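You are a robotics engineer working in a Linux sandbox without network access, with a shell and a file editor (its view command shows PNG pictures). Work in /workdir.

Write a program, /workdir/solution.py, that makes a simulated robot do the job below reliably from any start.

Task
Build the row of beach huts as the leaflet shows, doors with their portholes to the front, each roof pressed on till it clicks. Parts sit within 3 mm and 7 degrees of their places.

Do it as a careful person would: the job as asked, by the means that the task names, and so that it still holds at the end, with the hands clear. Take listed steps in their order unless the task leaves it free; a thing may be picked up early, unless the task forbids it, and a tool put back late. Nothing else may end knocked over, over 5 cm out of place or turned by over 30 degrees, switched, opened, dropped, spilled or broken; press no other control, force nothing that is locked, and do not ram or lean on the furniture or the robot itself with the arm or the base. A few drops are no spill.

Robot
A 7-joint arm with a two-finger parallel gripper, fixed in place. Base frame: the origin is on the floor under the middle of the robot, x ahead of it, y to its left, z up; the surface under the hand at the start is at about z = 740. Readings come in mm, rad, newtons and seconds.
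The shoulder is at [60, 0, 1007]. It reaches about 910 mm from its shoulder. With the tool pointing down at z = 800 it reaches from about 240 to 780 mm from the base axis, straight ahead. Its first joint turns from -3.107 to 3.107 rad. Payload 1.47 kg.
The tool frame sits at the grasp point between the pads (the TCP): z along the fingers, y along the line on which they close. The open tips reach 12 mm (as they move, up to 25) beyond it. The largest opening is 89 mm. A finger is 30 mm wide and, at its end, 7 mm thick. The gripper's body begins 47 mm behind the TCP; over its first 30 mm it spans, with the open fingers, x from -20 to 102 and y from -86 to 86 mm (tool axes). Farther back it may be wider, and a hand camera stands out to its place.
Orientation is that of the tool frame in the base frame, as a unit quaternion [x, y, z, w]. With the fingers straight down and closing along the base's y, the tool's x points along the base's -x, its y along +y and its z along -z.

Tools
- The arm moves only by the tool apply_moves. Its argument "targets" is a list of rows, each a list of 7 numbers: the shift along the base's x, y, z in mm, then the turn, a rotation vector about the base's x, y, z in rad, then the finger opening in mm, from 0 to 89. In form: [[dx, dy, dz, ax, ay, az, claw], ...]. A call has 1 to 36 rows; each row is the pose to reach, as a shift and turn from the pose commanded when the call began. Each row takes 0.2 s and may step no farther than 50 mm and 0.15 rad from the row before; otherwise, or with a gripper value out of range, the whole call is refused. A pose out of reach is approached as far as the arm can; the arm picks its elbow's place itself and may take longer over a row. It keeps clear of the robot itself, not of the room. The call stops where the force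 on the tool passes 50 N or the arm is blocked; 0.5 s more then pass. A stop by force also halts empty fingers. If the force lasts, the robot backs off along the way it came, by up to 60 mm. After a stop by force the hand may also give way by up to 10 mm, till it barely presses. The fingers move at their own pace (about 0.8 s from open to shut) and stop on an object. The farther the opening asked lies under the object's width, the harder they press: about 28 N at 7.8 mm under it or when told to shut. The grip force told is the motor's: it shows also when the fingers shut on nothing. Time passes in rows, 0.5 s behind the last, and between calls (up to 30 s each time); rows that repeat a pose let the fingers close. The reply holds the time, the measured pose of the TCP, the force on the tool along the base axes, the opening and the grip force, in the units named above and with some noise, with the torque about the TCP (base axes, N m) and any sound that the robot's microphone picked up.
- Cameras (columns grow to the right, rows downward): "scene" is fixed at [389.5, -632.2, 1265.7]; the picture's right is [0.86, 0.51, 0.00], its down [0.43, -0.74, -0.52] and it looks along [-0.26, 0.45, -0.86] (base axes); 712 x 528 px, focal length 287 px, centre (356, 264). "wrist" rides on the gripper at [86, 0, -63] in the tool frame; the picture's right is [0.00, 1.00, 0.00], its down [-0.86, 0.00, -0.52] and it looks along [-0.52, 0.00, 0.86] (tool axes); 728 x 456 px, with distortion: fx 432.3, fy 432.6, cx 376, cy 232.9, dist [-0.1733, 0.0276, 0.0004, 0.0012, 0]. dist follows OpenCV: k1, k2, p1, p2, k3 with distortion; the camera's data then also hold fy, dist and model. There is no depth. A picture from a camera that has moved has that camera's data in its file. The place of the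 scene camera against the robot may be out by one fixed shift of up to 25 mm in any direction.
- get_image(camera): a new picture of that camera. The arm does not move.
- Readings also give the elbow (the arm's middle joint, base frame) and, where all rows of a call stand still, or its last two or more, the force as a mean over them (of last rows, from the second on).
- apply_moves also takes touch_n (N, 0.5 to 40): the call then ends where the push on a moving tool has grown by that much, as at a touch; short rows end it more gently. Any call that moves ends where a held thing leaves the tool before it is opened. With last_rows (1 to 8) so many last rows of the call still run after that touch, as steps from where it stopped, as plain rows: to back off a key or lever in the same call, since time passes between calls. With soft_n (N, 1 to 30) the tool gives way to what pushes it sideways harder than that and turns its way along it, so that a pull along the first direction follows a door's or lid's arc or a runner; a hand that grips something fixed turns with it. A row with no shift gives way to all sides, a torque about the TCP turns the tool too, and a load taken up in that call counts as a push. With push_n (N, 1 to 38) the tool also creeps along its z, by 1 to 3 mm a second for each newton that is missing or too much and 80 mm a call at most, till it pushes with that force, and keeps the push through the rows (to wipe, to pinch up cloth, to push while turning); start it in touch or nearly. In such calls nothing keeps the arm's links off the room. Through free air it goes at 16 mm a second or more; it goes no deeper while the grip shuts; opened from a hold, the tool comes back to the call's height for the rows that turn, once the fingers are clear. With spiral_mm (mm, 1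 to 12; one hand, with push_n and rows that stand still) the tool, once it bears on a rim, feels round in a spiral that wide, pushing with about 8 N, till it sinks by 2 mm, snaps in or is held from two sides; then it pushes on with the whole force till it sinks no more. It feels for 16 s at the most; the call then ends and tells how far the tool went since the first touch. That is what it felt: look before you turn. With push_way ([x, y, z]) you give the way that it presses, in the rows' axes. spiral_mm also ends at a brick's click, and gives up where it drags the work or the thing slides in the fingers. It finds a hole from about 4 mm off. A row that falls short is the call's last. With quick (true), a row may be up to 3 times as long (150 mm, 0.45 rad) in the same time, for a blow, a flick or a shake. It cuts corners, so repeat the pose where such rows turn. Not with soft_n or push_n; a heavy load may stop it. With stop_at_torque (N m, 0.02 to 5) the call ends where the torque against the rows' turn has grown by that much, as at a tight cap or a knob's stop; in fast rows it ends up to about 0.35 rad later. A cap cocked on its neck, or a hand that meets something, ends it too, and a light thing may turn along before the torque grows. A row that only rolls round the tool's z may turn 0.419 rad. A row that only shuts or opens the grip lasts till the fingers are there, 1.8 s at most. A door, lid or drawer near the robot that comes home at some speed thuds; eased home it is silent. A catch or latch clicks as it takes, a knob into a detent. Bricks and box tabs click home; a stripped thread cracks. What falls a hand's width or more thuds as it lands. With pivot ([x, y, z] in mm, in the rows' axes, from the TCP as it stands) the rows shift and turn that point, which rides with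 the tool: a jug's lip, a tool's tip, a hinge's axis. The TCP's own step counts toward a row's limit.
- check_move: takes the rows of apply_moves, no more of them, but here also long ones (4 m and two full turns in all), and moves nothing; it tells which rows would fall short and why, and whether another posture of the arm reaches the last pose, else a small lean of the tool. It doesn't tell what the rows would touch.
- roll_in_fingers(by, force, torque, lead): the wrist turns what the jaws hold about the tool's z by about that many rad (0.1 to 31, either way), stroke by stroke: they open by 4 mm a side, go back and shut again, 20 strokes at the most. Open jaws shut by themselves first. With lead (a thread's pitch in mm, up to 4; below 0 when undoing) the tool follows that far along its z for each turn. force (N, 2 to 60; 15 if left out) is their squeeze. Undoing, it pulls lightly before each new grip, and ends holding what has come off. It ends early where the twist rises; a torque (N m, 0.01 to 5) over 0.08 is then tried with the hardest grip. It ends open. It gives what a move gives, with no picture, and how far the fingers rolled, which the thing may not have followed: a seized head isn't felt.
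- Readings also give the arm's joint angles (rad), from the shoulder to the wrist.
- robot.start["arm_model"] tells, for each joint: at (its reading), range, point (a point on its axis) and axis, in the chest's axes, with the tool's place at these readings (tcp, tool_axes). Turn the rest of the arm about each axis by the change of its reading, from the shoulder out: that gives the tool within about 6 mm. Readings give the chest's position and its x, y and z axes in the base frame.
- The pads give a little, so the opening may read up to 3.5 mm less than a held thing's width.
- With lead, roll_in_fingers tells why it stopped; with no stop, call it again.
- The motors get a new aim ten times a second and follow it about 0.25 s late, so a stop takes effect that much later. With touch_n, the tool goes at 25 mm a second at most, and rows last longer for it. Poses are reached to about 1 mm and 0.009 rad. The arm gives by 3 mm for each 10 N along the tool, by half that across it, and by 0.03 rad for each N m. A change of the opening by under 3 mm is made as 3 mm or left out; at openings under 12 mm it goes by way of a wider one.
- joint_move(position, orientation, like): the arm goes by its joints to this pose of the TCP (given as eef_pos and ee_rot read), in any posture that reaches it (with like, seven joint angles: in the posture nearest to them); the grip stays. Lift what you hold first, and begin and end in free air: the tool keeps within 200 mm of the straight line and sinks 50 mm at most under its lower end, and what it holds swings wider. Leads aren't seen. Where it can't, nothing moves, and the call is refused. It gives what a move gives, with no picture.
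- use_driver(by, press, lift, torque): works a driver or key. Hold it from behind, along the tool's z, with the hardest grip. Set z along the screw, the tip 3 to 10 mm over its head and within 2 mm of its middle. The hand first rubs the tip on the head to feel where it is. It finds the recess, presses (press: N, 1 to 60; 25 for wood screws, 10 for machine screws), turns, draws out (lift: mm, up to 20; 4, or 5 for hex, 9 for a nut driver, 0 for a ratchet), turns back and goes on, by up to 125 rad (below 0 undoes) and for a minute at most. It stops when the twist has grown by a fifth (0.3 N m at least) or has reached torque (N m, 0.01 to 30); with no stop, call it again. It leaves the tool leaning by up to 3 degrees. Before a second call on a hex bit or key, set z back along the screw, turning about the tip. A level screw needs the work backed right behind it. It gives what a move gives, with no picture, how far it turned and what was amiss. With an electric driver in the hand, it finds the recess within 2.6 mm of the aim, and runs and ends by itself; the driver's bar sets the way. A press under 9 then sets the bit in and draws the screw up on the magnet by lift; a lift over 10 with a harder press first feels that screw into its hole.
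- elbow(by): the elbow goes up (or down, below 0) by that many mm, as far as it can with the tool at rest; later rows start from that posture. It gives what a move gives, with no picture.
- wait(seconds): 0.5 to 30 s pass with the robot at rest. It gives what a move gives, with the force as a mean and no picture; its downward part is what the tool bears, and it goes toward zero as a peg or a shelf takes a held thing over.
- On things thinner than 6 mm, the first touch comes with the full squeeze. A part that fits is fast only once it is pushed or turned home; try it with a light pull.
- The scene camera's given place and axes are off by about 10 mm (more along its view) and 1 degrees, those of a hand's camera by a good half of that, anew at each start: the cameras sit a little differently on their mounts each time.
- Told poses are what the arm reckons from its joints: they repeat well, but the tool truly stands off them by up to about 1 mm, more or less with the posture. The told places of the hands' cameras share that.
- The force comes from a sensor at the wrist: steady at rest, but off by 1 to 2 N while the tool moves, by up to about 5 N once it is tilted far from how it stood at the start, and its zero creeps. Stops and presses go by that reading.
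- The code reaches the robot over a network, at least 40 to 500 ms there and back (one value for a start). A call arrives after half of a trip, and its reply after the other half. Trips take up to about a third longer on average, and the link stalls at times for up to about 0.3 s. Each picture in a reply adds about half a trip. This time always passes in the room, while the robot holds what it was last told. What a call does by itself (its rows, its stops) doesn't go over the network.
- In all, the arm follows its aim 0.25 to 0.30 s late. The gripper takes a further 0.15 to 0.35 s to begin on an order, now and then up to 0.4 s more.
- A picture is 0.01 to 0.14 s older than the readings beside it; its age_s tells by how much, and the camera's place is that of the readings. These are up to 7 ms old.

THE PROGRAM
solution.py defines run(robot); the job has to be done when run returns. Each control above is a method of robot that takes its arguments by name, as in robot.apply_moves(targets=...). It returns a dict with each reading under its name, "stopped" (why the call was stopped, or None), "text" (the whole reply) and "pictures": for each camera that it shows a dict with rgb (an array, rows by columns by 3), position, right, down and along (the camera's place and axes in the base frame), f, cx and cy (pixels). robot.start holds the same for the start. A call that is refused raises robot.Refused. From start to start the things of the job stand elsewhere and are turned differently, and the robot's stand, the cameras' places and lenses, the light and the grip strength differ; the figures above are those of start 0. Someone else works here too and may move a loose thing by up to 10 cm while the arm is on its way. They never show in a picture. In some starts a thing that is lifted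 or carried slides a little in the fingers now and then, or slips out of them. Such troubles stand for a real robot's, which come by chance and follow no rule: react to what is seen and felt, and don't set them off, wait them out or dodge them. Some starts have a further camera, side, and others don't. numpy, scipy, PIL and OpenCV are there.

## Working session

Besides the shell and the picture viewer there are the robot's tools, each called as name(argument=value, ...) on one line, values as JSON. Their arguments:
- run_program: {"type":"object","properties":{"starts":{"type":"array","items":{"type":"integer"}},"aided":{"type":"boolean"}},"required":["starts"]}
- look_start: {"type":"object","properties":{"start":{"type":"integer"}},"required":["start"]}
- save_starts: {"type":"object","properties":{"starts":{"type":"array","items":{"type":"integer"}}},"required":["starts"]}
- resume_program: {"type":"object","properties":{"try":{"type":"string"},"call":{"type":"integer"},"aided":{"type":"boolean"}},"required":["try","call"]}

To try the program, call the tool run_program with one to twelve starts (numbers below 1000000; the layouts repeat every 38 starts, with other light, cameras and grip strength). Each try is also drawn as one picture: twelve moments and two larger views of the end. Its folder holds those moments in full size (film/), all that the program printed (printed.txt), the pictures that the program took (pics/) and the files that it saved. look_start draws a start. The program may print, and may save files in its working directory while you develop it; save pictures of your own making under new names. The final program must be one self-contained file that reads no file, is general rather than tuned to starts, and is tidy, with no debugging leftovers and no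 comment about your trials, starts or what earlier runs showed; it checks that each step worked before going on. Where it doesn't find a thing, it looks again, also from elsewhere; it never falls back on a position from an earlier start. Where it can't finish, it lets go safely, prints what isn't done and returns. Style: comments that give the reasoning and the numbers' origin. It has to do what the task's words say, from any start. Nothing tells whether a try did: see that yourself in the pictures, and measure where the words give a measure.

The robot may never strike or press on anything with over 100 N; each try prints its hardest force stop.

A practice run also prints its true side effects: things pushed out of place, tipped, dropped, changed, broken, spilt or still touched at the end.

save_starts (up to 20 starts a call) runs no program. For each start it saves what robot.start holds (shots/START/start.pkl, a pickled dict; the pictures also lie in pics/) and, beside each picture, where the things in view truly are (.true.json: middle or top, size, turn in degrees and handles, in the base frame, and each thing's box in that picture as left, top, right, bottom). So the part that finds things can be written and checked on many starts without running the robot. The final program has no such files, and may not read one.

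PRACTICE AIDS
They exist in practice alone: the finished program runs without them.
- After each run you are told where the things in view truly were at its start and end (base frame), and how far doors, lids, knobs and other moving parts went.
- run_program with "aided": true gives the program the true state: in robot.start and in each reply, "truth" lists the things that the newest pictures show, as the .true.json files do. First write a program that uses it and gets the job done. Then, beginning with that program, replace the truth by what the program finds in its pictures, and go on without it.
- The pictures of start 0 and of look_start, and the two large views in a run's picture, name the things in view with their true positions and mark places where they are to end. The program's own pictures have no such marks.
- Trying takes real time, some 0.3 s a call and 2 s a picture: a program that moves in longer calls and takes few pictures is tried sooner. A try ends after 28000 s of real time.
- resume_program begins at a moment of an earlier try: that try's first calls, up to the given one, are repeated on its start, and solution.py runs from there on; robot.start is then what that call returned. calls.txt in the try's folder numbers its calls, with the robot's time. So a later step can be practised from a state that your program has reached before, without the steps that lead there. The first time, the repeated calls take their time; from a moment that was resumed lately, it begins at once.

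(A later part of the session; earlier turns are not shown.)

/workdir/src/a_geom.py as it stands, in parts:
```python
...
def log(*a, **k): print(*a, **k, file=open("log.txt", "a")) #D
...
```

```bash
cd /workdir
grep -v '^    beach' runs/013_start8/log.txt | cut -c1-200 | tail -n +5 | head -120; tail -5 runs/013_start8/log.txt | cut -c1-200
```

```text
red hut: cost 0.5 tilts 10/10 w52.6 rise 0 call 75 view 29
    seen red hut [-0.3  0.2 -0.1] [ 0.2 -0.  -0.4] 2.3 0.54
    grip 52.0 52.6 [ 0.3 -0.3  0. ] [0.5 0.2 0.4]
    held [ 0.8  0.2 -0.1] -0.2 2.4 0.49 | [ 0.8  0.2 -0.1] -0.2 2.4 0.49 | 
    held [ 0. -0.  0.] 0.0 2.2 0.47 | [ 0. -0.  0.] 0.0 2.2 0.47 | 
    tap [0. 0.] left 1.2 of 6.6 [ 0.4 -0.3 -0.1] [ 0.8 -0.1]
    in: left 1.1 [ 1.  -0.6  3.9]
    seen red hut [ 0.6 -0.2  0.4] [ 0.  -0.   0.1] 2.3 0.50
    sits [-0.3  0.6  0.4] [ 0.  -0.   0.1]
yellow hut: cost 0.6 tilts 0/0 w52.6 rise 0 call 98 view 34
    seen yellow hut [-0.5 -0.4  0.2] [-0.   0.2  0. ] 2.0 0.48
    grip 52.0 52.6 [ 0.2 -0.3 -0.1] [-0.1  0.2 -0.2]
    held [ 0.3  0.4 -0.6] -0.1 2.4 0.53 | [ 0.4  0.4 -0.6] -0.1 2.4 0.53 | 
    held [ 0. -0. -0.] -0.0 2.0 0.52 | [ 0. -0. -0.] -0.0 2.0 0.52 | 
    tap [0. 0.] left 1.2 of 6.6 [ 0.2 -0.3 -0.4] [-0.1  0.5]
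    in: left 0.4 [-0.7  0.3  3.3]
    seen yellow hut [ 0.1 -0.4  0. ] [-0.1  0.1 -0.1] 1.9 0.49
    sits [0.2 0.4 0. ] [-0.1  0.1 -0.1]
green hut: cost 0.6 tilts 0/0 w52.6 rise 0 call 120 view 39
    seen green hut [ 0.2 -0.7 -0. ] [-0.1  0.1 -0.4] 2.0 0.48
    grip 52.0 52.6 [ 0.3 -0.2 -0.1] [ 0.  -0.2  0.2]
    held [0.8 0.3 0.1] 0.7 1.0 0.30 | [ 1.   0.2 12.2] -0.1 2.1 0.44 | SLID
    held [-0.1 -0.   0.2] 0.1 2.3 0.51 | [-0.1 -0.   0.3] 0.1 2.3 0.51 | 
    held [ 0. -0.  0.] 0.1 1.7 0.45 | [ 0. -0.  0.] 0.1 1.7 0.45 | 
    tap [0. 0.] left 0.8 of 6.6 [ 0.2 -0.3 -0.5] [0.1 0.1]
    in: left 0.6 [-0.5  1.1  3.1]
    seen green hut [ 0.2 -0.3  0.5] [-0.1 -0.  -0. ] 1.4 0.42
    sits [0.1 0.4 0.5] [-0.1 -0.  -0. ]
blue hut: cost 0.7 tilts 0/0 w52.6 rise 0 call 144 view 45
    seen blue hut [ 0.3 -0.7  0.1] [-0.2 -0.  -0.1] 2.1 0.41
    grip 52.0 52.6 [ 0.2 -0.3  0. ] [ 0.4 -0.5  0.2]
    held [ 0.4  0.4 -0. ] -0.1 2.0 0.35 | [0.4 0.4 4.9] -0.1 2.3 0.49 | SLID
    held [ 0. -0.  0.] 0.0 1.9 0.46 | [ 0. -0.  0.] 0.0 1.9 0.46 | 
    tap [0. 0.] left 1.1 of 6.6 [ 0.  -0.1  1.1] [-0.2  0.1]
    in: left 0.9 [-0.1  0.1  3.8]
    seen blue hut [ 0.3 -0.1  0.3] [-0.1  0.   0.1] 1.6 0.43
    sits [-0.1  0.3  0.3] [-0.1  0.   0.1]
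yellow door on the red hut: cost 0.6 tilts 0/0 w5.0 rise 16 call 166 view 50
    seen yellow door [-0.  -0.1 -0.3] [0.  0.  0.9] 2.5 0.62
    grip 4.8 5.0 [-0.1 -0.3 -0.3] [ 0.4 -0.6  0. ]
    held [ 0.2  0.3 -0. ] 1.0 1.6 0.41 | [-0.4  0.2  2.7] -4.8 1.7 0.41 | 
    host [0.1 0.2 0.2] 0.47
    held [ 0.   0.  -0.1] 0.0 1.9 0.44 | [ 1.  -0.1  3.3] -10.8 2.0 0.53 | SLID
    host [0.1 0.  0.2] 0.49
    held [ 0.  -0.  -0.1] 0.0 1.8 0.54 | [ 0.8  0.1 -3. ] 1.4 1.6 0.57 | 
    host [-0.1 -0.   0.1] 0.51
    held [-0. -0. -0.] 0.2 2.0 0.53 | [ 0.5  0.1 -3.3] 2.6 2.0 0.57 | 
    host [0.1 0.  0.1] 0.49
    tap [0. 0.] left 30.9 of 37.0 [-0.1 -0.3 -0.6] [ 0.3 -0.6]
    in: left 29.6 [-0.1 -0.4 -0.6]
    seen yellow door [0.5 1.6 0.9] [-0.  -0.  -2.5] 2.9 0.36
    sits [-1.4 -0.9  0.9] [-0.  -0.  -2.5]
blue door on the yellow hut: cost 0.6 tilts 0/0 w5.0 rise 16 call 195 view 57
    seen blue door [-0.3 -0.6 -0.3] [0. 0. 0.] 2.5 0.61
    grip 4.8 5.0 [ 0.  -0.3 -0.2] [-0.1 -0.1  0.8]
    held [-0.2  0.2 -0.2] 0.7 2.1 0.40 | [ 4.2  0.6 -7.4] -3.5 2.0 0.49 | SLID
    host [ 0.2 -0.2  0.1] 0.41
    held [ 0.2 -0.3 -0. ] 1.9 1.6 0.28 | [ 0.8 -0.1  1.7] -7.6 2.3 0.47 | SLID
    host [-0.2 -0.1  0.2] 0.44
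    held [-0.3  0.   0.1] 0.7 2.3 0.52 | [-1.8 -0.1  1.5] 2.9 2.4 0.52 | 
    host [0.5 0.3 0.1] 0.43
    tap [0. 0.] left 28.7 of 28.0 [-0.2 -0.6  0.4] [ 1.2 -0.4]
    tap [0. 0.] left 28.6 of 28.0 [-0.1 -0.7 -0.1] [ 1.3 -0. ]
    tap [0.5 0.5] left 29.1 of 28.0 [-0.2 -0.6  0.4] [0.7 0.5]
    tap [-0.1 -0.7] left 24.0 of 28.0 [ 0.1 -0.4 -0.1] [0.3 0.1]
    in: left 23.9 [ 0.  -0.6  0.2]
    seen blue door [-0.5  0.7  1. ] [-0.   0.  -0.2] 2.8 0.37
    sits [-0.1 -0.8  1. ] [-0.   0.  -0.2]
red door on the green hut: cost 0.6 tilts 0/0 w5.0 rise 16 call 228 view 63
    seen red door [-0.2 -0.3 -1.1] [ 0.   0.  -0.3] 2.6 0.61
    grip 4.8 5.0 [ 0.1 -0.4 -0.3] [ 0.2  0.2 -0.2]
    ! stopped in row 8: the held thing left the tool; the commanded pose is now the measured one ['heard: thud'] [-0.2 -0.3 -0.8] 0.0 241
  MISHAP red door: it slipped out of the fingers call 241 view 65
    seen green door [ 0.7 -1.9  0.4] [ 4.5  5.  -0.1] 2.2 0.47
    seen parasol [-0.4 -0.2  0. ] [-0.  -0.   0.1] 2.6 0.62
found red door [274. -54.   0.] 73 2.8 0.59
missing
green door on the blue hut: cost 0.7 tilts 7/0 w5.0 rise 16 call 249 view 68
    seen green door [ 0.5 -0.2 -0.4] [-0.  -0.  -0.2] 2.5 0.59
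    grip 4.8 5.0 [-0.1 -0.1 -0.4] [0.1 0.7 0. ]
    held [-0.3  0.3 -0.1] 0.7 2.0 0.41 | [ 3.7  0.6 -5. ] -2.7 2.0 0.42 | 
    host [ 0.1 -0.5  0.1] 0.43
    held [-0.1  0.   0. ] -0.1 1.8 0.36 | [-0.3 -0.   0.3] -0.1 1.8 0.36 | 
    host [ 0.1 -0.   0.2] 0.43
    tap [0. 0.] left 29.9 of 36.0 [ 0.1 -0.3 -0.3] [-0.   0.2]
    in: left -1.8 [ 0.  -0.4 -0.4]
    seen green door [-0.1 -0.4 -0.5] [ 0.  -0.  -0.1] 2.7 0.63
    sits [ 0.3  0.3 -0.5] [ 0.  -0.  -0.1]
red door on the green hut aside red door: cost 7.1 tilts 6/70 w43.0 rise 0 call 273 view 73
    seen red door [ 0.8 -0.3 -0. ] [0.3 0.1 1. ] 2.8 0.54
    grip 42.8 43.0 [ 0.3 -0.5 -0.1] [ 0.  -0.5  0.5]
    held [-0.3  0.2  0.2] -0.4 2.8 0.59 | [-0.7  0.2  0.6] -0.5 2.8 0.59 | 
    seen red door [0.  0.  0.3] [-0.1  0.  -0. ] 2.8 0.71
red door on the green hut: cost 0.7 tilts 0/0 w5.0 rise 16 call 295 view 77
    seen red door [ 0.   0.4 -0.7] [ 0.1 -0.1  0. ] 2.8 0.59
    grip 4.8 5.0 [ 0.2 -0.4 -0.5] [ 0.5 -0.2  0.1]
    held [0.1 0.2 0.1] 0.6 1.8 0.46 | [0.1 0.2 0.3] 0.7 1.8 0.46 | 
    host [ 0.7 -0.   0.1] 0.40
    held [ 0.1  0.1 -0. ] 0.0 2.1 0.41 | [ 0.4  0.1 -0.5] -0.1 2.0 0.40 | 
    host [0.1 0.  0.1] 0.39
    tap [0. 0.] left 34.2 of 36.0 [ 0.  -0.5 -0.5] [-0.3 -0. ]
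    tap [0. 0.] left 34.2 of 36.0 [ 0.  -0.6 -0.7] [-0.3 -0.1]
    tap [-0.5 -0.4] left 34.5 of 36.0 [-0.1 -0.2 -0.3] [0.4 0.1]
    tap [0.1 0.7] left 29.9 of 36.0 [ 0.1 -0.5 -0.8] [-0.1 -0. ]
    in: left -1.5 [ 0.1 -0.4 -0.6]
    seen red door [ 0.3  0.3 -1.4] [ 0.  -0.   0.1] 2.7 0.48
    sits [-0.5 -0.1 -1.4] [ 0.  -0.   0.1]
roof on the red hut: cost 0.1 tilts 0/0 w57.0 rise 0 call 326 view 82
    seen roof [ 0.5 -0.5  0.2] [-0.1  0.  -0.2] 0.4 0.43
    grip 57.3 57.0 [ 0.1 -0.5 -0.4] [ 0.3 -0.   0.1]
    held [ 1.2  0.1 -0.7] 2.5 1.7 0.44 | [ 1.5  0.1 -1. ] 2.7 1.5 0.45 | 
    host [ 0.3 -0.1  0. ] 0.04
    held [0.1 0.2 0.1] -0.0 -1.2 0.02 | [-8.4 -0.7 -1.4] 37.0 0.3 0.33 | SLID
    host [1.2 1.1 0. ] 0.05
  MISHAP roof: the hand was stopped on its way call 341 view 86
    host [ 0.3 -0.1  0. ] 0.04
    held [0.1 0.2 0.1] -0.0 -1.2 0.02 | [-8.4 -0.7 -1.4] 37.0 0.3 0.33 | SLID
    beach [-0.2  0.2  0.1] 0.49
    host [1.2 1.1 0. ] 0.05
  MISHAP roof: the hand was stopped on its way call 341 view 86
```

View /workdir/runs/013_start8/film.png

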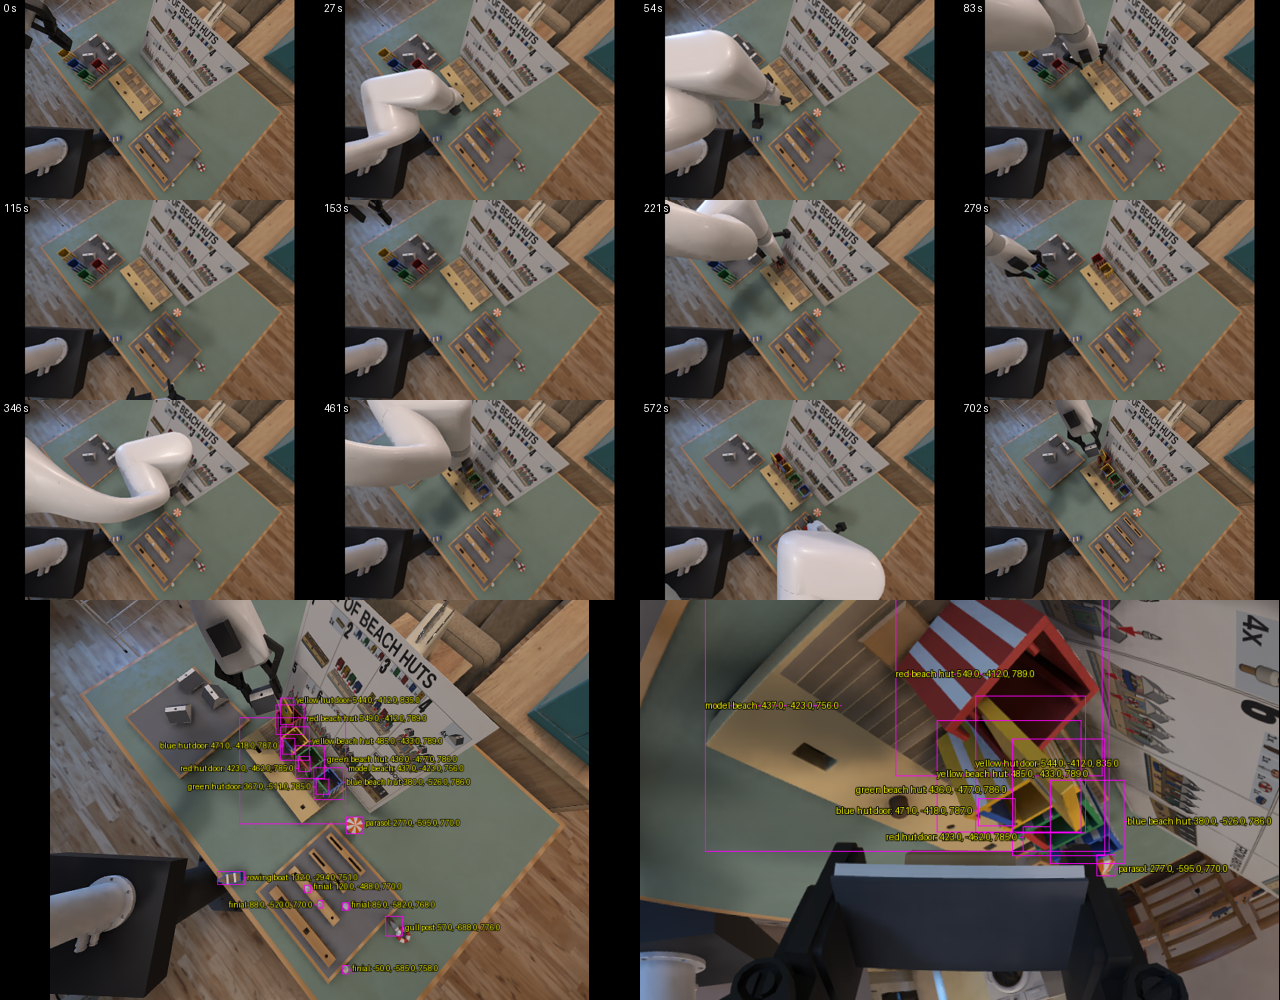

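```bash
cd /workdir && wc -l src/*.py && cat src/i_build.py
```

```text
   158 src/a_geom.py
   218 src/b_kit.py
   225 src/c_see.py
   284 src/d_find.py
   224 src/e_arm.py
   162 src/f_room.py
   257 src/g_survey.py
   210 src/h_plan.py
   324 src/i_build.py
  2062 total

# ----------------------------------------------------------------------------------------
# Building
# ----------------------------------------------------------------------------------------


class Mishap(Exception):
    """A pick or a placing didn't go as planned; the text says what was seen or felt."""


class Builder:
    TRIES = 8

    def __init__(self, robot):
        self.room = Room(robot)
        self.arm, self.survey = self.room.arm, Survey(self.room)
        self.steps = []
        self.width = 0.0    # of the part in the hand

    def build(self):
        plan = stages(*self.survey.bearings())
        self.steps = [step for stage in plan for step in stage]
        self.survey.take_stock()
        for stage in plan:
            while self.advance(stage):
                pass

    def goals(self, step):
        """The poses in which a part sits right, one for each of its turns that look alike."""
        seat, folds = (step.host.body if step.host else self.room.beach).T @ step.seat, KINDS[step.kind].folds
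        return [seat @ pose(turn=2 * math.pi * i / folds * EZ) for i in range(folds)]

    def choose(self, steps):
        """The next move as (step, plan, whether it only sets the part down elsewhere), or None."""
        room = self.room
        pairs = [(step, Planner(room, part)) for part in room.loose
                 for step in [s for s in steps if (s.kind, s.colour) == (part.kind, part.colour)][:1]]
        pairs.sort(key=lambda pair: (pair[0].tries, steps.index(pair[0])))
        # Parts that are easy to get at go first, which makes room for the others.
        for limit in (2.6, 4.5, 7.5):
            for step, planner in pairs:
                plan = planner.plan(self.goals(step), KINDS[step.kind].drop, limit)
                if plan:
                    return step, plan, False
        for step, planner in pairs:
            plan = planner.aside()
            if plan:
                return step, plan, True
        # What can't be got at may be hemmed in by another part.
        for step, planner in pairs:
            for other in sorted(room.loose, key=lambda p: norm(p.middle - planner.part.middle))[1:4]:
                plan = norm(other.middle - planner.part.middle) < 90 and Planner(room, other).aside()
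                if plan:
                    return step, plan, True
        return None

    def advance(self, stage):
        """Moves one part on; tells whether there may be more to do in this stage."""
        steps = [s for s in stage if not s.body and s.tries < self.TRIES and (not s.host or s.host.body)]
        move = steps and self.choose(steps)
        if not move:
            return False
        step, plan, aside = move
        step.tries += 1
        log(f"{step}{' aside ' + str(plan.part) if aside else ''}: cost {plan.cost:.1f} tilts {math.acos(-plan.pick.T[2,2].clip(-1,1))/DEG:.0f}/{math.acos(-plan.place.T[2,2].clip(-1,1))/DEG:.0f} w{plan.grasp.width} rise {plan.rise:.0f} call {CALLS[0]} view {len(LOG)}") #D
        try:
            if self.pick(plan):
                self.set_aside(plan) if aside else self.place(step, plan)
        except Mishap as mishap:
            print(f"{plan.part}: {mishap}; trying again.")
            log(f"  MISHAP {plan.part}: {mishap} call {CALLS[0]} view {len(LOG)}") #D
            self.recover(plan.part)
        return True

    def recover(self, part):
        """Frees the hand and finds out how things lie now."""
        room, arm = self.room, self.arm
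        arm.shift(40 * EZ, 10)
        if room.held and self.gripping():
            try:
                return self.set_aside(self.planner().aside())
            except Mishap:
                if room.held and self.gripping():
                    raise GiveUp(f"no place was found to set the {part} down") from None
        if room.held:
            self.survey.missing.append(room.held)
            room.held = None
        arm.claw = OPEN
        self.survey.review(self.trouble)

    # -- taking a part ---------------------------------------------------------------------

    def pick(self, plan):
        """Takes a part up; tells False if a close look shows that it calls for another plan."""
        room, arm, part, grasp, way = self.room, self.arm, plan.part, plan.grasp, plan.pick.way
        self.trouble, arm.claw = part.middle, OPEN
        # One view is across the fingers, and one along them from where they then go down.
        across = plan.pick.T[:3, 1] * np.sign(np.cross(part.middle, plan.pick.T[:3, 1])[2])
        side = room.look_at(part.middle, heading(across), 190)
        arm.claw = plan.pick.opening
        if not room.travel(plan.pick.back(), plan.postures[0]):
            raise Mishap("the hand didn't get there")
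        if abs(arm.opening - arm.claw) > 2:
            arm.grip(arm.claw)
        before = part.T
        if not self.survey.confirm(part, [view for view in (side, room.view()) if view]):
            raise Mishap("it isn't where it was")
        if KINDS[part.kind].round:    # a round part's spin needn't be followed
            change = swing(before[:3, 2], part.T[:3, 2])
        else:
            change = turn_between(before, part.T)
        centre = apply(before, part.shape.middle)
        T = shifted(turned(plan.pick.T, change, centre), part.middle - centre)
        if norm(part.middle - centre) > 4 or norm(change) > 8 * DEG:
            return False
        arm.line(shifted(T, HOVER * way))
        if arm.creep(shifted(T, 4 * way), 25, 4) or arm.creep(T, 7):
            log("    short by", arm.T[:3, 3] - T[:3, 3], arm.force) #D
            if not arm.is_at(T, 2.5):
                arm.line(shifted(T, HOVER * way), 10)
                raise Mishap("the fingers met something on the way down")
            arm.shift(0.6 * way)
        # 8 mm under the width gives the hardest grip, and a lost part then shows as a narrower opening.
        arm.grip(grasp.width - 8)
        log("    grip", arm.opening, grasp.width, arm.force, (arm.T[:3, 3] - T[:3, 3]).round(1)) #D
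        if not -3.6 < arm.opening - grasp.width < 2.5:
            arm.grip(plan.pick.opening)
            arm.line(shifted(T, HOVER * way), 10)
            raise Mishap("the fingers didn't close on it")
        # The pads square the part up and centre it between them.
        P = inverse(T) @ part.T
        P = shifted(P, (inverse(arm.T) @ T)[:3, 3] * (1, 0, 1))
        room.loose.remove(part)
        room.held, self.width = part.at(P), arm.opening
        self.carry(arm.shift(14 * EZ, 5) or arm.shift((HOVER - 14) * EZ))
        return True

    def gripping(self):
        return self.arm.opening > self.width - 3

    def carry(self, stopped):
        """Checks a move with a part in the hand."""
        if not self.gripping():
            self.trouble = apply(self.arm.T, self.room.held.middle) * (1, 1, 0) + self.room.table * EZ
            raise Mishap("it slipped out of the fingers")
        if stopped:
            raise Mishap("the hand was stopped on its way")

    def planner(self):
        held = self.room.held
        return Planner(self.room, held.at(self.arm.T @ held.T), Grasp(inverse(held.T), round(self.width, 1), 0))

    def fit_held(self, view):
        """Fits the part in the hand to a view, and returns it posed in the room.

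        Flat pads leave it free only to slide along them and to turn about the line on which they close.
        """
        room, T = self.room, self.arm.T
        held, axes = room.held.at(T @ room.held.T), T[:3, :3]
        evidence = [Evidence(view, room.bodies)]

        def fit(P, slide, turn):
            body = held.at(P)
            met = refine(body, [view], (), (slide, 0.5, slide, 0.005, turn, 0.005), (8, 4, 3), axes)
            return judge(body, evidence, met)

        firm, tries = fit(held.T, 0.35, 0.03), []
        steps = np.linspace(-12, 12, 13)
        shifts = box(steps, [0], steps) @ axes.T
        for angle in range(-48, 49, 8):
            body = held.at(turned(held.T, angle * DEG * axes[:, 1], apply(T, 15 * EZ)))
            score = evidence[0].score(body, shifts, held.shape.radius / 14)[0]
            score = score - 0.002 * abs(score.max()) * norm(shifts)
            tries.append((score.max(), shifted(body.T, shifts[score.argmax()])))
        tries = [P for _, P in sorted(tries, key=lambda t: -t[0])[:3]]
        slid = max((fit(P, 3, 0.2) for P in [held.T, *tries]), key=lambda body: body.met)
        best = slid if slid.met > 1.2 * firm.met and slid.likeness > firm.likeness - 0.3 else firm
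        log("    held", *(f"{((b.middle - held.middle) @ axes).round(1)} {turn_between(held.T, b.T) @ axes[:, 1] / DEG:.1f} {b.likeness:.1f} {b.met:.2f} |" for b in (firm, slid)), "SLID" * (best is slid)) #D
        room.held.T = inverse(T) @ best.T
        return best

    # -- setting it down -------------------------------------------------------------------

    def let_go(self, plan, P):
        """Opens the fingers and backs off; tells whether the part is then seen at about the pose P."""
        room, arm = self.room, self.arm
        part, self.trouble = room.held.at(P), P[:3, 3]
        arm.shift(0.5 * EZ)
        arm.grip(plan.place.opening)
        room.held = None
        room.loose.append(part)
        arm.shift(10 * plan.place.way, 5) or arm.shift((HOVER - 10) * plan.place.way)
        return part

    def set_aside(self, plan):
        room, arm = self.room, self.arm
        if not plan:
            raise Mishap("there is no room for it")
        self.carry(not room.travel(shifted(plan.place.T, 35 * EZ), plan.postures[1]))
        self.fit_held(room.view())
        T = plan.goal @ inverse(room.held.T)
        self.carry(arm.line(shifted(T, 35 * EZ)))
        arm.creep(shifted(T, 6 * EZ), 25) or arm.creep(shifted(T, -6 * EZ))
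        self.carry(None)
        part = self.let_go(plan, arm.T @ room.held.T)
        if not self.survey.confirm(part, [room.view()]):
            raise Mishap("it didn't stay as it was set down")

    def sight(self, step, plan):
        """Fits the held part and its seat in one picture, so that the arm's own errors cancel,
        and plans anew on that. Tells also whether the beach was still where it had been."""
        room = self.room
        view = room.view()
        held = self.fit_held(view)
        still = self.survey.check_beach([view], [held])
        if still and step.host:
            host = step.host.body
            others = [body for body in room.built if body is not host]
            old = host.middle #D
            met = refine(host, [view], others + [held], (1, 1, 0.1, 0.001, 0.001, 0.02), (5, 3, 3))
            log("    host", (host.middle - old).round(1), f"{met:.2f}") #D
        planner, goals = self.planner(), self.goals(step)
        goals.sort(key=lambda goal: norm(turn_between(goal, plan.goal)))
        plan = planner.plan(goals[:1], KINDS[step.kind].drop) or planner.plan(goals, KINDS[step.kind].drop)
        if not plan:
            raise Mishap("it can't be put in as it is held")
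        return plan, still

    def place(self, step, plan):
        room, arm, kind = self.room, self.arm, KINDS[step.kind]
        # It is sighted from 30 and then from 5 mm over its seat's mouth; again while the aim still changes.
        height = 30
        for _ in range(6):
            over = shifted(plan.place.T, (kind.depth - plan.rise + height) * EZ)
            self.carry(arm.line(over) if height < 30 else not room.travel(over, plan.postures[1]))
            last, (plan, still) = plan, self.sight(step, plan)
            change = norm((plan.goal @ plan.grasp.H - last.goal @ last.grasp.H)[:3, 3])
            change += 30 * norm(turn_between(plan.place.T, last.place.T))
            if still and height < 30 and change < 2.5:
                break
            height = 5 if still and change < 12 else 30
        else:
            raise Mishap("it couldn't be lined up")
        clicks = arm.clicks
        self.insert(plan.place.T, kind.depth - plan.rise, plan.rise)
        part = self.let_go(plan, plan.goal)
        if step.kind == "roof" and arm.clicks == clicks:
            self.press(part, plan.place.T)
        self.verify(step, part)

    def insert(self, T, entry, rise):
        """Lowers the held part by entry mm from its seat's mouth to T.

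        Seats have about 0.5 mm of play, as much as the arm's scatter; so where the part comes
        down on the rim, it is lifted and tried again on rings of 0.7, 1.4 and 2.1 mm.
        """
        arm = self.arm
        taps = [0.7 * ring * level(2.4 * i) for ring, count in ((0, 2), (1, 6), (2, 9), (3, 11)) for i in range(count)]
        for tap in taps:
            here = shifted(T, tap)
            self.carry(arm.line(shifted(here, (entry + 2.5) * EZ)))
            arm.creep(shifted(here, max(entry - 6, -1.5) * EZ), touch=4)
            self.carry(None)
            left = (arm.T - T)[2, 3]
            log(f"    tap {(tap @ T[:3, :3])[:2].round(1)} left {left:.1f} of {entry:.1f}", arm.force, ((arm.T - here)[:3, 3] * (1, 1, 0) @ T[:3, :3])[:2].round(1)) #D
            if left < max(entry - 2.8, 1.0):
                break
        else:
            raise Mishap("it didn't go in")
        if left > 4:
            arm.creep(shifted(here, 2 * EZ), 12, 8)
        if (arm.T - T)[2, 3] > 0.5:
            arm.creep(shifted(here, -2 * EZ), touch=8)
            log(f"    in: left {arm.T[2, 3] - T[2, 3]:.1f}", arm.force) #D
        self.carry(None)

    def press(self, roof, T):
        """Presses a roof on with the finger tips on its ridge; held by its gables it would slide in them."""
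        room, arm = self.room, self.arm
        ridge = roof.T[:3, 1] * np.sign(roof.T[:3, 1] @ T[:3, 1])
        T = pose(apply(roof.T, (22.2 + tip_reach(20)) * EZ), pointing_down(heading(ridge) - math.pi / 2))
        arm.claw, clicks = 20, arm.clicks
        if arm.line(shifted(T, 25 * EZ)):
            raise Mishap("the hand was stopped on its way")
        arm.creep(shifted(T, 9 * EZ), 25) or arm.creep(shifted(T, -2 * EZ))
        log("    ridge at", (arm.T - T)[2, 3].round(1), end=" ") #D
        for force in (18, 28, 38, 38):
            if arm.clicks == clicks and (arm.T - T)[2, 3] < 5.5:
                arm.press(force)
                log("pressed", force, (arm.T - T)[:3, 3].round(1), arm.force, end=" ") #D
        arm.line(shifted(T, 30 * EZ), 6)
        log() #D
        if arm.clicks == clicks:
            raise Mishap("it didn't click")

    def verify(self, step, part):
        room = self.room
        view = room.view()
        seen = self.survey.confirm(part, [view])
        goal = min(self.goals(step), key=lambda goal: norm(turn_between(goal, part.T)))
        log("    sits", (inverse(goal) @ part.T)[:3, 3].round(1), (turn_between(goal, part.T) / DEG).round(1)) #D
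        part.T = goal
        room.loose.remove(part)
        room.built.append(part)
        step.body = part


def run(robot):
    np.set_printoptions(precision=2, suppress=True) #D
    import pickle #D
    for name in ("apply_moves", "joint_move", "get_image", "wait"): #D
        def counted(f=getattr(robot, name), **k): #D
            r = f(**k); CALLS[0] += 1; return r #D
        setattr(robot, name, counted) #D
    builder = Builder(robot)
    try:
        builder.build()
    except GiveUp as reason:
        print(f"Stopped: {reason}.")
    finally: #D
        pickle.dump([(cv2.imencode(".jpg", v.rgb.astype(np.uint8), (1, 97))[1], {k: x for k, x in v.__dict__.items() if k not in ("rgb", "blinds")}, [b.T for b in v.blinds], *rest) for v, *rest in LOG], open("views.pkl", "wb")) #D
    for step in builder.steps:
        if not step.body:
            print(f"Not done: the {step}.")
```

```bash
cd /workdir && cat src/a_geom.py src/b_kit.py
```

```text
import functools
import itertools
import math
import re

import cv2
import numpy as np
from scipy.spatial import ConvexHull
from scipy.spatial.transform import Rotation

# ----------------------------------------------------------------------------------------
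# Poses (4 x 4 matrices, mm and rad) and solid models
# ----------------------------------------------------------------------------------------

CALLS = [0] #D
def log(*a, **k): print(*a, **k, file=open("log.txt", "a")) #D
EX, EY, EZ = np.eye(3)
DEG = math.pi / 180


def pose(at=(0, 0, 0), turn=(0, 0, 0)):
    """A pose from a position and either a rotation vector or a rotation matrix."""
    T = np.eye(4)
    turn = np.asarray(turn, float)
    T[:3, :3] = turn if turn.ndim == 2 else cv2.Rodrigues(turn)[0]
    T[:3, 3] = at
    return T


def apply(T, points):
    return np.asarray(points, float) @ T[:3, :3].T + T[:3, 3]


def inverse(T):
    return pose(-T[:3, :3].T @ T[:3, 3], T[:3, :3].T)


def shifted(T, by):
    return pose(by) @ T


def turned(T, turn, about):
    """T turned by a rotation vector (outer axes) about a point."""
    return pose(about, turn) @ pose(-np.asarray(about, float)) @ T


def turn_between(A, B):
    """The rotation vector (outer axes) that takes A's axes to B's."""
    return Rotation.from_matrix(B[:3, :3] @ A[:3, :3].T).as_rotvec()


def swing(a, b):
    """The shortest turn from unit vector a to unit vector b."""
    axis = np.cross(a, b)
    return unit(axis) * math.atan2(norm(axis), a @ b)


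def norm(v):
    return np.linalg.norm(v, axis=-1)


def unit(v):
    return v / (norm(v)[..., None] + 1e-12)


def heading(v):
    return math.atan2(v[1], v[0])


def level(angle):
    return np.array([math.cos(angle), math.sin(angle), 0.0])


def box(xs, ys, zs):
    return np.array(list(itertools.product(xs, ys, zs)), float)


def both(half, middle=0.0):
    return middle - half, middle + half


def lathe(profile, sides=24, at=(0, 0, 0)):
    """Corners of a round solid about z, from (radius, height) pairs."""
    return np.array([r * level(a) + z * EZ + at for r, z in profile
                     for a in np.arange(sides) * 2 * math.pi / sides])


class Shape:
    """A union of convex solids, each given as (paint, corners).

    A solid under 0.5 mm thick stands for paint or for a hole's mouth: it is seen, not felt.
    """

    def __init__(self, solids, step=2.0):
        planes, self.first, self.paint, self.corners, edges, skin = [], [], [], [], [], []
        for paint, corners in solids:
            hull = ConvexHull(corners)
            _, keep, face = np.unique(hull.equations.round(4) + 0.0, axis=0,
                                      return_index=True, return_inverse=True)
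            self.first.append(len(planes))
            planes += list(hull.equations[keep])
            self.paint += [PAINTS.index(paint)] * len(keep)
            self.corners.append(hull.points[hull.vertices])
            edges += self._edge_samples(hull, face.ravel(), step)
            skin.append(self._skin_samples(hull, 1.5 * step))
        self.planes = np.array(planes, np.float32)
        self.paint = np.array(self.paint)
        self.edges = np.array(edges)
        self.all = np.vstack(self.corners)
        self.middle = (self.all.min(0) + self.all.max(0)) / 2
        self.radius = norm(self.all - self.middle).max()
        skin = np.vstack(skin)
        skin = skin[self.distance(skin) > -0.4]
        self.skin = skin[np.unique((skin / step).round(), axis=0, return_index=True)[1]]

    @staticmethod
    def _edge_samples(hull, face, step):
        """Rows of (point, direction, normal of one face, normal of the other)."""
        rows = []
        for i, (corners, neighbours) in enumerate(zip(hull.simplices, hull.neighbors)):
            for k, j in enumerate(neighbours):
                if j > i and face[i] != face[j]:
                    a, b = hull.points[np.delete(corners, k)]
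                    count = round(norm(b - a) / step + 0.25)
                    rows += [(a + (b - a) * (m + 0.5) / count, unit(b - a),
                              hull.equations[i, :3], hull.equations[j, :3]) for m in range(count)]
        return rows

    @staticmethod
    def _skin_samples(hull, step):
        points = []
        for a, b, c in hull.points[hull.simplices]:
            n = math.ceil(max(norm(b - a), norm(c - a), norm(c - b)) / step)
            u, v = np.mgrid[:n + 1, :n + 1].reshape(2, -1, 1) / n
            points.append((a + u * (b - a) + v * (c - a))[(u + v)[:, 0] <= 1 + 1e-9])
        return np.vstack(points)

    def distance(self, points):
        """Signed distance; past a corner it errs on the small, safe side."""
        side = self.planes[:, :3] @ points.astype(np.float32).T + self.planes[:, 3:]
        return np.min([s.max(0) for s in np.split(side, self.first[1:])], axis=0)

    def cast(self, origin, rays):
        """Depth along each unit ray (inf for a miss) and the index of the face that it hits."""
        depth, face = np.full(len(rays), np.inf, np.float32), np.full(len(rays), -1)
        rays = np.ascontiguousarray(rays.T, np.float32)
        height = (self.planes[:, :3] @ origin + self.planes[:, 3]).astype(np.float32)[:, None]
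        slope = self.planes[:, :3] @ rays
        with np.errstate(divide="ignore", invalid="ignore"):
            meet = -height / slope
        enter, leave = np.where(slope < 0, meet, 0), np.where(slope >= 0, meet, np.inf)
        for a, b in zip(self.first, self.first[1:] + [len(self.planes)]):
            near = enter[a:b].max(0)
            hit = np.flatnonzero((near < leave[a:b].min(0)) & (near < depth) & (near > 0))
            depth[hit], face[hit] = near[hit], a + enter[a:b, hit].argmax(0)
        return depth, face


PAINT_TABLE = {
    "table": ((0, 0, 0), (0.03, 0.015, 0.15)),
    "felt": ((0, -0.11, -0.27), (0.04, 0.02, 0.2)),
    "wood": ((0.6, -0.04, 0), (0.13, 0.035, 0.33)),
    "sand": ((0.52, 0.01, 0.28), (0.09, 0.03, 0.2)),
    "plank": ((0.33, -0.08, -0.03), (0.11, 0.03, 0.22)),
    "brown": ((0.53, -0.1, -0.5), (0.19, 0.05, 0.38)),
    "hole": ((0.55, -0.04, -1.1), (0.3, 0.08, 0.55)),
    "white": ((0.05, -0.1, 0.27), (0.11, 0.025, 0.3)),
    "slate": ((-0.08, -0.12, -0.58), (0.13, 0.025, 0.25)),
    "grey": ((-0.08, -0.11, -0.1), (0.13, 0.025, 0.3)),
    "black": ((0.05, -0.1, -1.45), (0.25, 0.05, 0.35)),
    "red": ((1.05, -0.53, -0.87), (0.3, 0.14, 0.6)),
    "yellow": ((1.47, 0.37, -0.55), (0.4, 0.17, 0.55)),
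    "green": ((-0.26, 0.5, -0.9), (0.22, 0.2, 0.62)),
    "blue": ((-1.0, -0.16, -0.72), (0.28, 0.07, 0.6)),
    "orange": ((1.3, -0.1, -0.2), (0.37, 0.09, 0.28)),
}
PAINTS = list(PAINT_TABLE)
PAINT_TONE, EVEN_SPREAD = np.array(list(PAINT_TABLE.values()), np.float32).transpose(1, 0, 2)
RAW_SPREAD = np.hypot(EVEN_SPREAD, np.float32((0.07, 0.02, 0.25)))    # with glare and shadows left in


def chamfered(xs, ys, z0, z1, c):
    """A block whose edges at the end z1 are chamfered by c."""
    inner = box((xs[0] + c, xs[1] - c), (ys[0] + c, ys[1] - c), [z1])
    return np.vstack([box(xs, ys, (z0, z1 - math.copysign(c, z1 - z0))), inner])


def facing(corners, axis):
    """Corners of a solid that was made about z, turned so that its z lies along axis."""
    return apply(pose(turn=swing(EZ, axis)), corners)


def ball(radius, at):
    return lathe([(radius * math.sin(a), -radius * math.cos(a)) for a in np.arange(0.3, 3, 0.51)], 12, at)


def peg(radius, length):
    return lathe([(radius - 0.8, -length), (radius, 0.8 - length), (radius, 0)], 20)


def sector(profile, start, end, pieces):
    return np.array([r * level(a) + z * EZ for r, z in profile
                     for a in np.linspace(start, end, pieces + 1)])


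HUT_X = (-111, -37, 37, 111)


def beach_solids():
    solids = [("sand", box(both(148), both(75), (-20, 0))),
              ("plank", box(both(145), (-12, 73), (0, 0.15))),
              ("hole", box(both(12.5, -95), both(5.5, -47), (0, 0.05))),
              ("hole", box(both(5.5, 115), both(5.5, -47), (0, 0.05))),
              ("hole", lathe([(3.4, 0), (3.4, 0.05)], 16, (45, -47, 0))),
              ("brown", lathe([(6.7, 0), (6.7, 11.2), (5.7, 12.2)], 24, (-22, -47, 0)))]
    return solids + [("wood", chamfered(both(21.5, x), (26.6, 53.7), 0, 6.6, 1.2)) for x in HUT_X]


def hut_solids(colour):
    solids = [(colour, box(both(22), (22, 26), (0, 52)))]
    solids += [("white", box(both(3, x), (26, 26.3), (0, 52))) for x in (-14, 0, 14)]
    for s in (-1, 1):
        solids += [(colour, box((22 * s, 26 * s), both(26), (0, 52))),
                   (colour, box((13 * s, 22 * s), (-26, -23.2), (0, 51.6))),
                   (colour, box((16 * s, 22 * s), (-17.2, -14.2), (0, 51.6))),
                   (colour, box((16 * s, 22 * s), (13.8, 16.8), (0, 51.6))),
                   ("white", box((13 * s, 17 * s), (-26.3, -26), (0, 52)))]
        solids += [("white", box((26 * s, 26.3 * s), both(3, y), (0, 52))) for y in (-14, 0, 14)]
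    return solids


def door_solids(colour):
    def disc(radius, proud):
        return facing(lathe([(radius, 2.5), (radius, 2.5 + proud)], 20), -EY) + 35 * EZ
    return [(colour, box(both(21.5), both(2.5), (0, 51))),
            ("white", disc(7.5, 0.05)), ("slate", disc(5, 0.1))]


def roof_solids():
    return [("slate", np.vstack([box(both(30), both(28.5), (0, 2)), box(both(7.2), both(28.5), [22])])),
            ("white", box(both(7.2), both(28.5), (22, 22.2))),
            ("hole", lathe([(3.4, 22.2), (3.4, 22.25)], 16)),
            ("slate", chamfered(both(21.5), both(13.5), 0, -7, 1.2))]


def finial_solids():
    return [("wood", peg(3, 12)),
            ("white", lathe([(6.5, 0), (6.5, 9.1), (3.7, 12.1)])),
            ("white", lathe([(3.7, 12.1), (4.8, 16.4), (1.1, 28)], 20))]


def parasol_solids():
    canopy = [(0, 33), (20, 33), (20, 41), (12, 47.5), (0, 51)]
    return [("wood", peg(3, 10)), ("white", lathe([(6, 0), (6, 3)], 20)),
            ("white", lathe([(3, 3), (3, 33)], 16))] + [
        (("white", "orange")[i % 2], sector(canopy, 30 * DEG * i, 30 * DEG * (i + 1), 3))
        for i in range(12)]


def buoy_solids():
    tube = [(12.5 + 5 * math.cos(a), 5 + 5 * math.sin(a)) for a in np.arange(12) * 30 * DEG]
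    return [(("red", "white")[i // 2 % 2], sector(tube, 22.5 * DEG * i, 22.5 * DEG * (i + 1), 1))
            for i in range(16)]


def boat_solids():
    def plan(outline, zs):
        return np.array([(x, s * y, z) for x, y in outline for s in (-1, 1) for z in zs])
    hull = [(-27.7, 10.8), (0, 13.3), (7.8, 11.6), (31, 0.6)]
    deck = [(-25.1, 8.8), (0, 11.1), (7.3, 9.5), (24.5, 0.5)]
    return [("blue", plan(hull, (-0.3, 14.4))), ("brown", plan(deck, (14.4, 14.45))),
            *(("white", box(both(2.6, x), both(11.3), (14.4, 15.2))) for x in (-13.5, 4.5)),
            ("wood", chamfered(both(12), both(5), 0, -8, 1))]


def gull_solids():
    body = facing(lathe([(1.5, -8.5), (4.3, -6.3), (5.8, -1), (4.8, 5), (0.8, 14.5)], 12), EX) + 36 * EZ
    wings = [*box([3], both(6), (36.5, 39)), (-0.5, 0, 42), (7, 0, 41.3), (15, 0, 38.5), *box([-1], both(3), [40.5])]
    return [("brown", chamfered(both(5), both(5), 0, -8, 1)), ("brown", box(both(7), both(7), (0, 30.3))),
            ("white", body), ("grey", np.array(wings)), ("white", ball(4.2, (-5.6, 0, 43.8))),
            ("yellow", facing(lathe([(1.4, 9), (0.3, 12.5)], 8), -EX) + 43.5 * EZ)]


def tray_solids():
    return [("wood", box(both(135), both(130), (-8, 0))), ("felt", box(both(127.3), both(122.3), (0, 0.05)))]


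def rack_solids():
    return [("wood", box((-109.7, 105), (-102.3, -78.4), (0, 12))),
            ("wood", box((-115, 50.3), (-36.3, -13.7), (0, 14))),
            *(("wood", box((-115, 15), both(9.2, y), (0, 12))) for y in (40.1, 100.1))]


# The leaflet is an A3 sheet on an easel; SHEET is its frame in the easel's, whose origin is on the table.
SHEET = pose((0, 0, 6), -30 * DEG * EX)


def sheet_solids():
    return [("white", apply(SHEET, box(both(210), (0, 2), (0, 297))))]


def easel_solids():
    return [("white", np.vstack([apply(SHEET, box(both(218), [-3], (-4, 302))), box(both(218), [200], [0])]))]


GROUND = {"table": 0.3, "felt": 0.3, "wood": 0.15, "sand": 0.05, "plank": 0.05, "black": 0.1, "hole": 0.05}

COLOURS = ("red", "yellow", "green", "blue")
UPRIGHT = (0, 0, 0)


class Hold:
    """Two opposite faces to take a part by, given as the block between their patches."""

    def __init__(self, axis, *spans):
        self.axis, self.width = np.eye(3)[axis], float(np.ptp(spans[axis]))
        self.patch = box(*(np.linspace(*span, 13) if i != axis and np.ptp(span) else [np.mean(span)]
                           for i, span in enumerate(spans)))


class Kind:
    """What is known of one kind of part.

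    key: the paint that gives it away ("" for its own colour), and that patch's width in mm.
    proof: the least likeness and share of edges met that count as finding it; about two thirds
    of what a true fit gives.
    depth: how far it goes into or over its seat; drop: how much of that it may slide by itself.
    holds: the best first; a round part is given one, which stands for all round it.
    rests: the leans (rotation vectors in degrees) in which it comes to rest; mishaps: more such,
    looked for only when it has been dropped or isn't found otherwise.
    folds: how many turns about its own z look alike.
    """

    def __init__(self, solids, key, proof, depth, drop, holds, rests=(), mishaps=(), folds=1):
        self.solids, self.key, self.proof, self.depth, self.drop = solids, key, proof, depth, drop
        self.holds, self.folds, self.round = holds, folds, folds > 2
        self.rests, self.mishaps = [UPRIGHT, *rests], list(mishaps)


ROLLED, PITCHED = [(90, 0, 0), (-90, 0, 0)], [(0, 90, 0), (0, -90, 0)]
KINDS = {
    "hut": Kind(hut_solids, ("", 40), (0.4, 0.25), 6.6, 0,
                [Hold(0, both(26.3), both(24), (28, 52)), Hold(1, both(24), both(26.3), (28, 52))],
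                mishaps=ROLLED + PITCHED),
    "door": Kind(door_solids, ("", 14), (0.8, 0.28), 52, 34,
                 [Hold(1, both(20), both(2.5), (40, 51)), Hold(0, both(21.5), both(1.5), (25, 51))],
                 mishaps=ROLLED + PITCHED),
    "parasol": Kind(parasol_solids, ("orange", 28), (0.8, 0.33), 10, 4, [Hold(0, both(20), [0], (33, 41))],
                    [(70, 0, 0), (90, 0, 0)], [(141, 0, 0), (164, 0, 0)], 6),
    "boat": Kind(boat_solids, ("blue", 20), (0.8, 0.32), 8, 3,
                 [Hold(0, (-27.7, 31), [0], (2.5, 14.4)), Hold(1, both(4), both(13.3), (2.5, 14.4)),
                  Hold(2, both(11), both(4), (-8, 15.2))],
                 [(37, 0, 0), (-37, 0, 0), *ROLLED, (180, 0, 0)], [(0, -90, 0)]),
    "buoy": Kind(buoy_solids, ("red", 26), (0.8, 0.33), 12.2, 5, [Hold(0, both(17.5), [0], (4, 6))], folds=4),
    "roof": Kind(roof_solids, ("white", 24), (-0.2, 0.35), 7, 0,
                 [Hold(1, both(10), both(28.5), (2, 20)), Hold(2, both(6), both(12), (-7, 22.2))],
                 [], [(90, 0, 0), (0, 139, 0), (180, 0, 0)], 2),
    "gull": Kind(gull_solids, ("white", 9), (0.8, 0.21), 8, 3,
                 [Hold(1, both(6), both(7), (14, 30)), Hold(0, both(7), both(6), (6, 26))],
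                 ROLLED + [(0, -86, 0), (0, 78, 0)]),
    "finial": Kind(finial_solids, ("white", 9), (-0.6, 0.28), 12, 6, [Hold(0, both(6.5), [0], (2.5, 9))],
                   [(90, 0, 0)], folds=24),
}


def kit():
    """One model of each part, in the order in which they are looked for: the plainest first."""
    parts = []
    for name, kind in KINDS.items():
        if kind.key[0]:
            parts += [Body(name, Shape(kind.solids()))] * (4 if name in ("roof", "finial") else 1)
        else:
            parts += [Body(name, Shape(kind.solids(colour)), colour=colour) for colour in COLOURS]
    return parts
```

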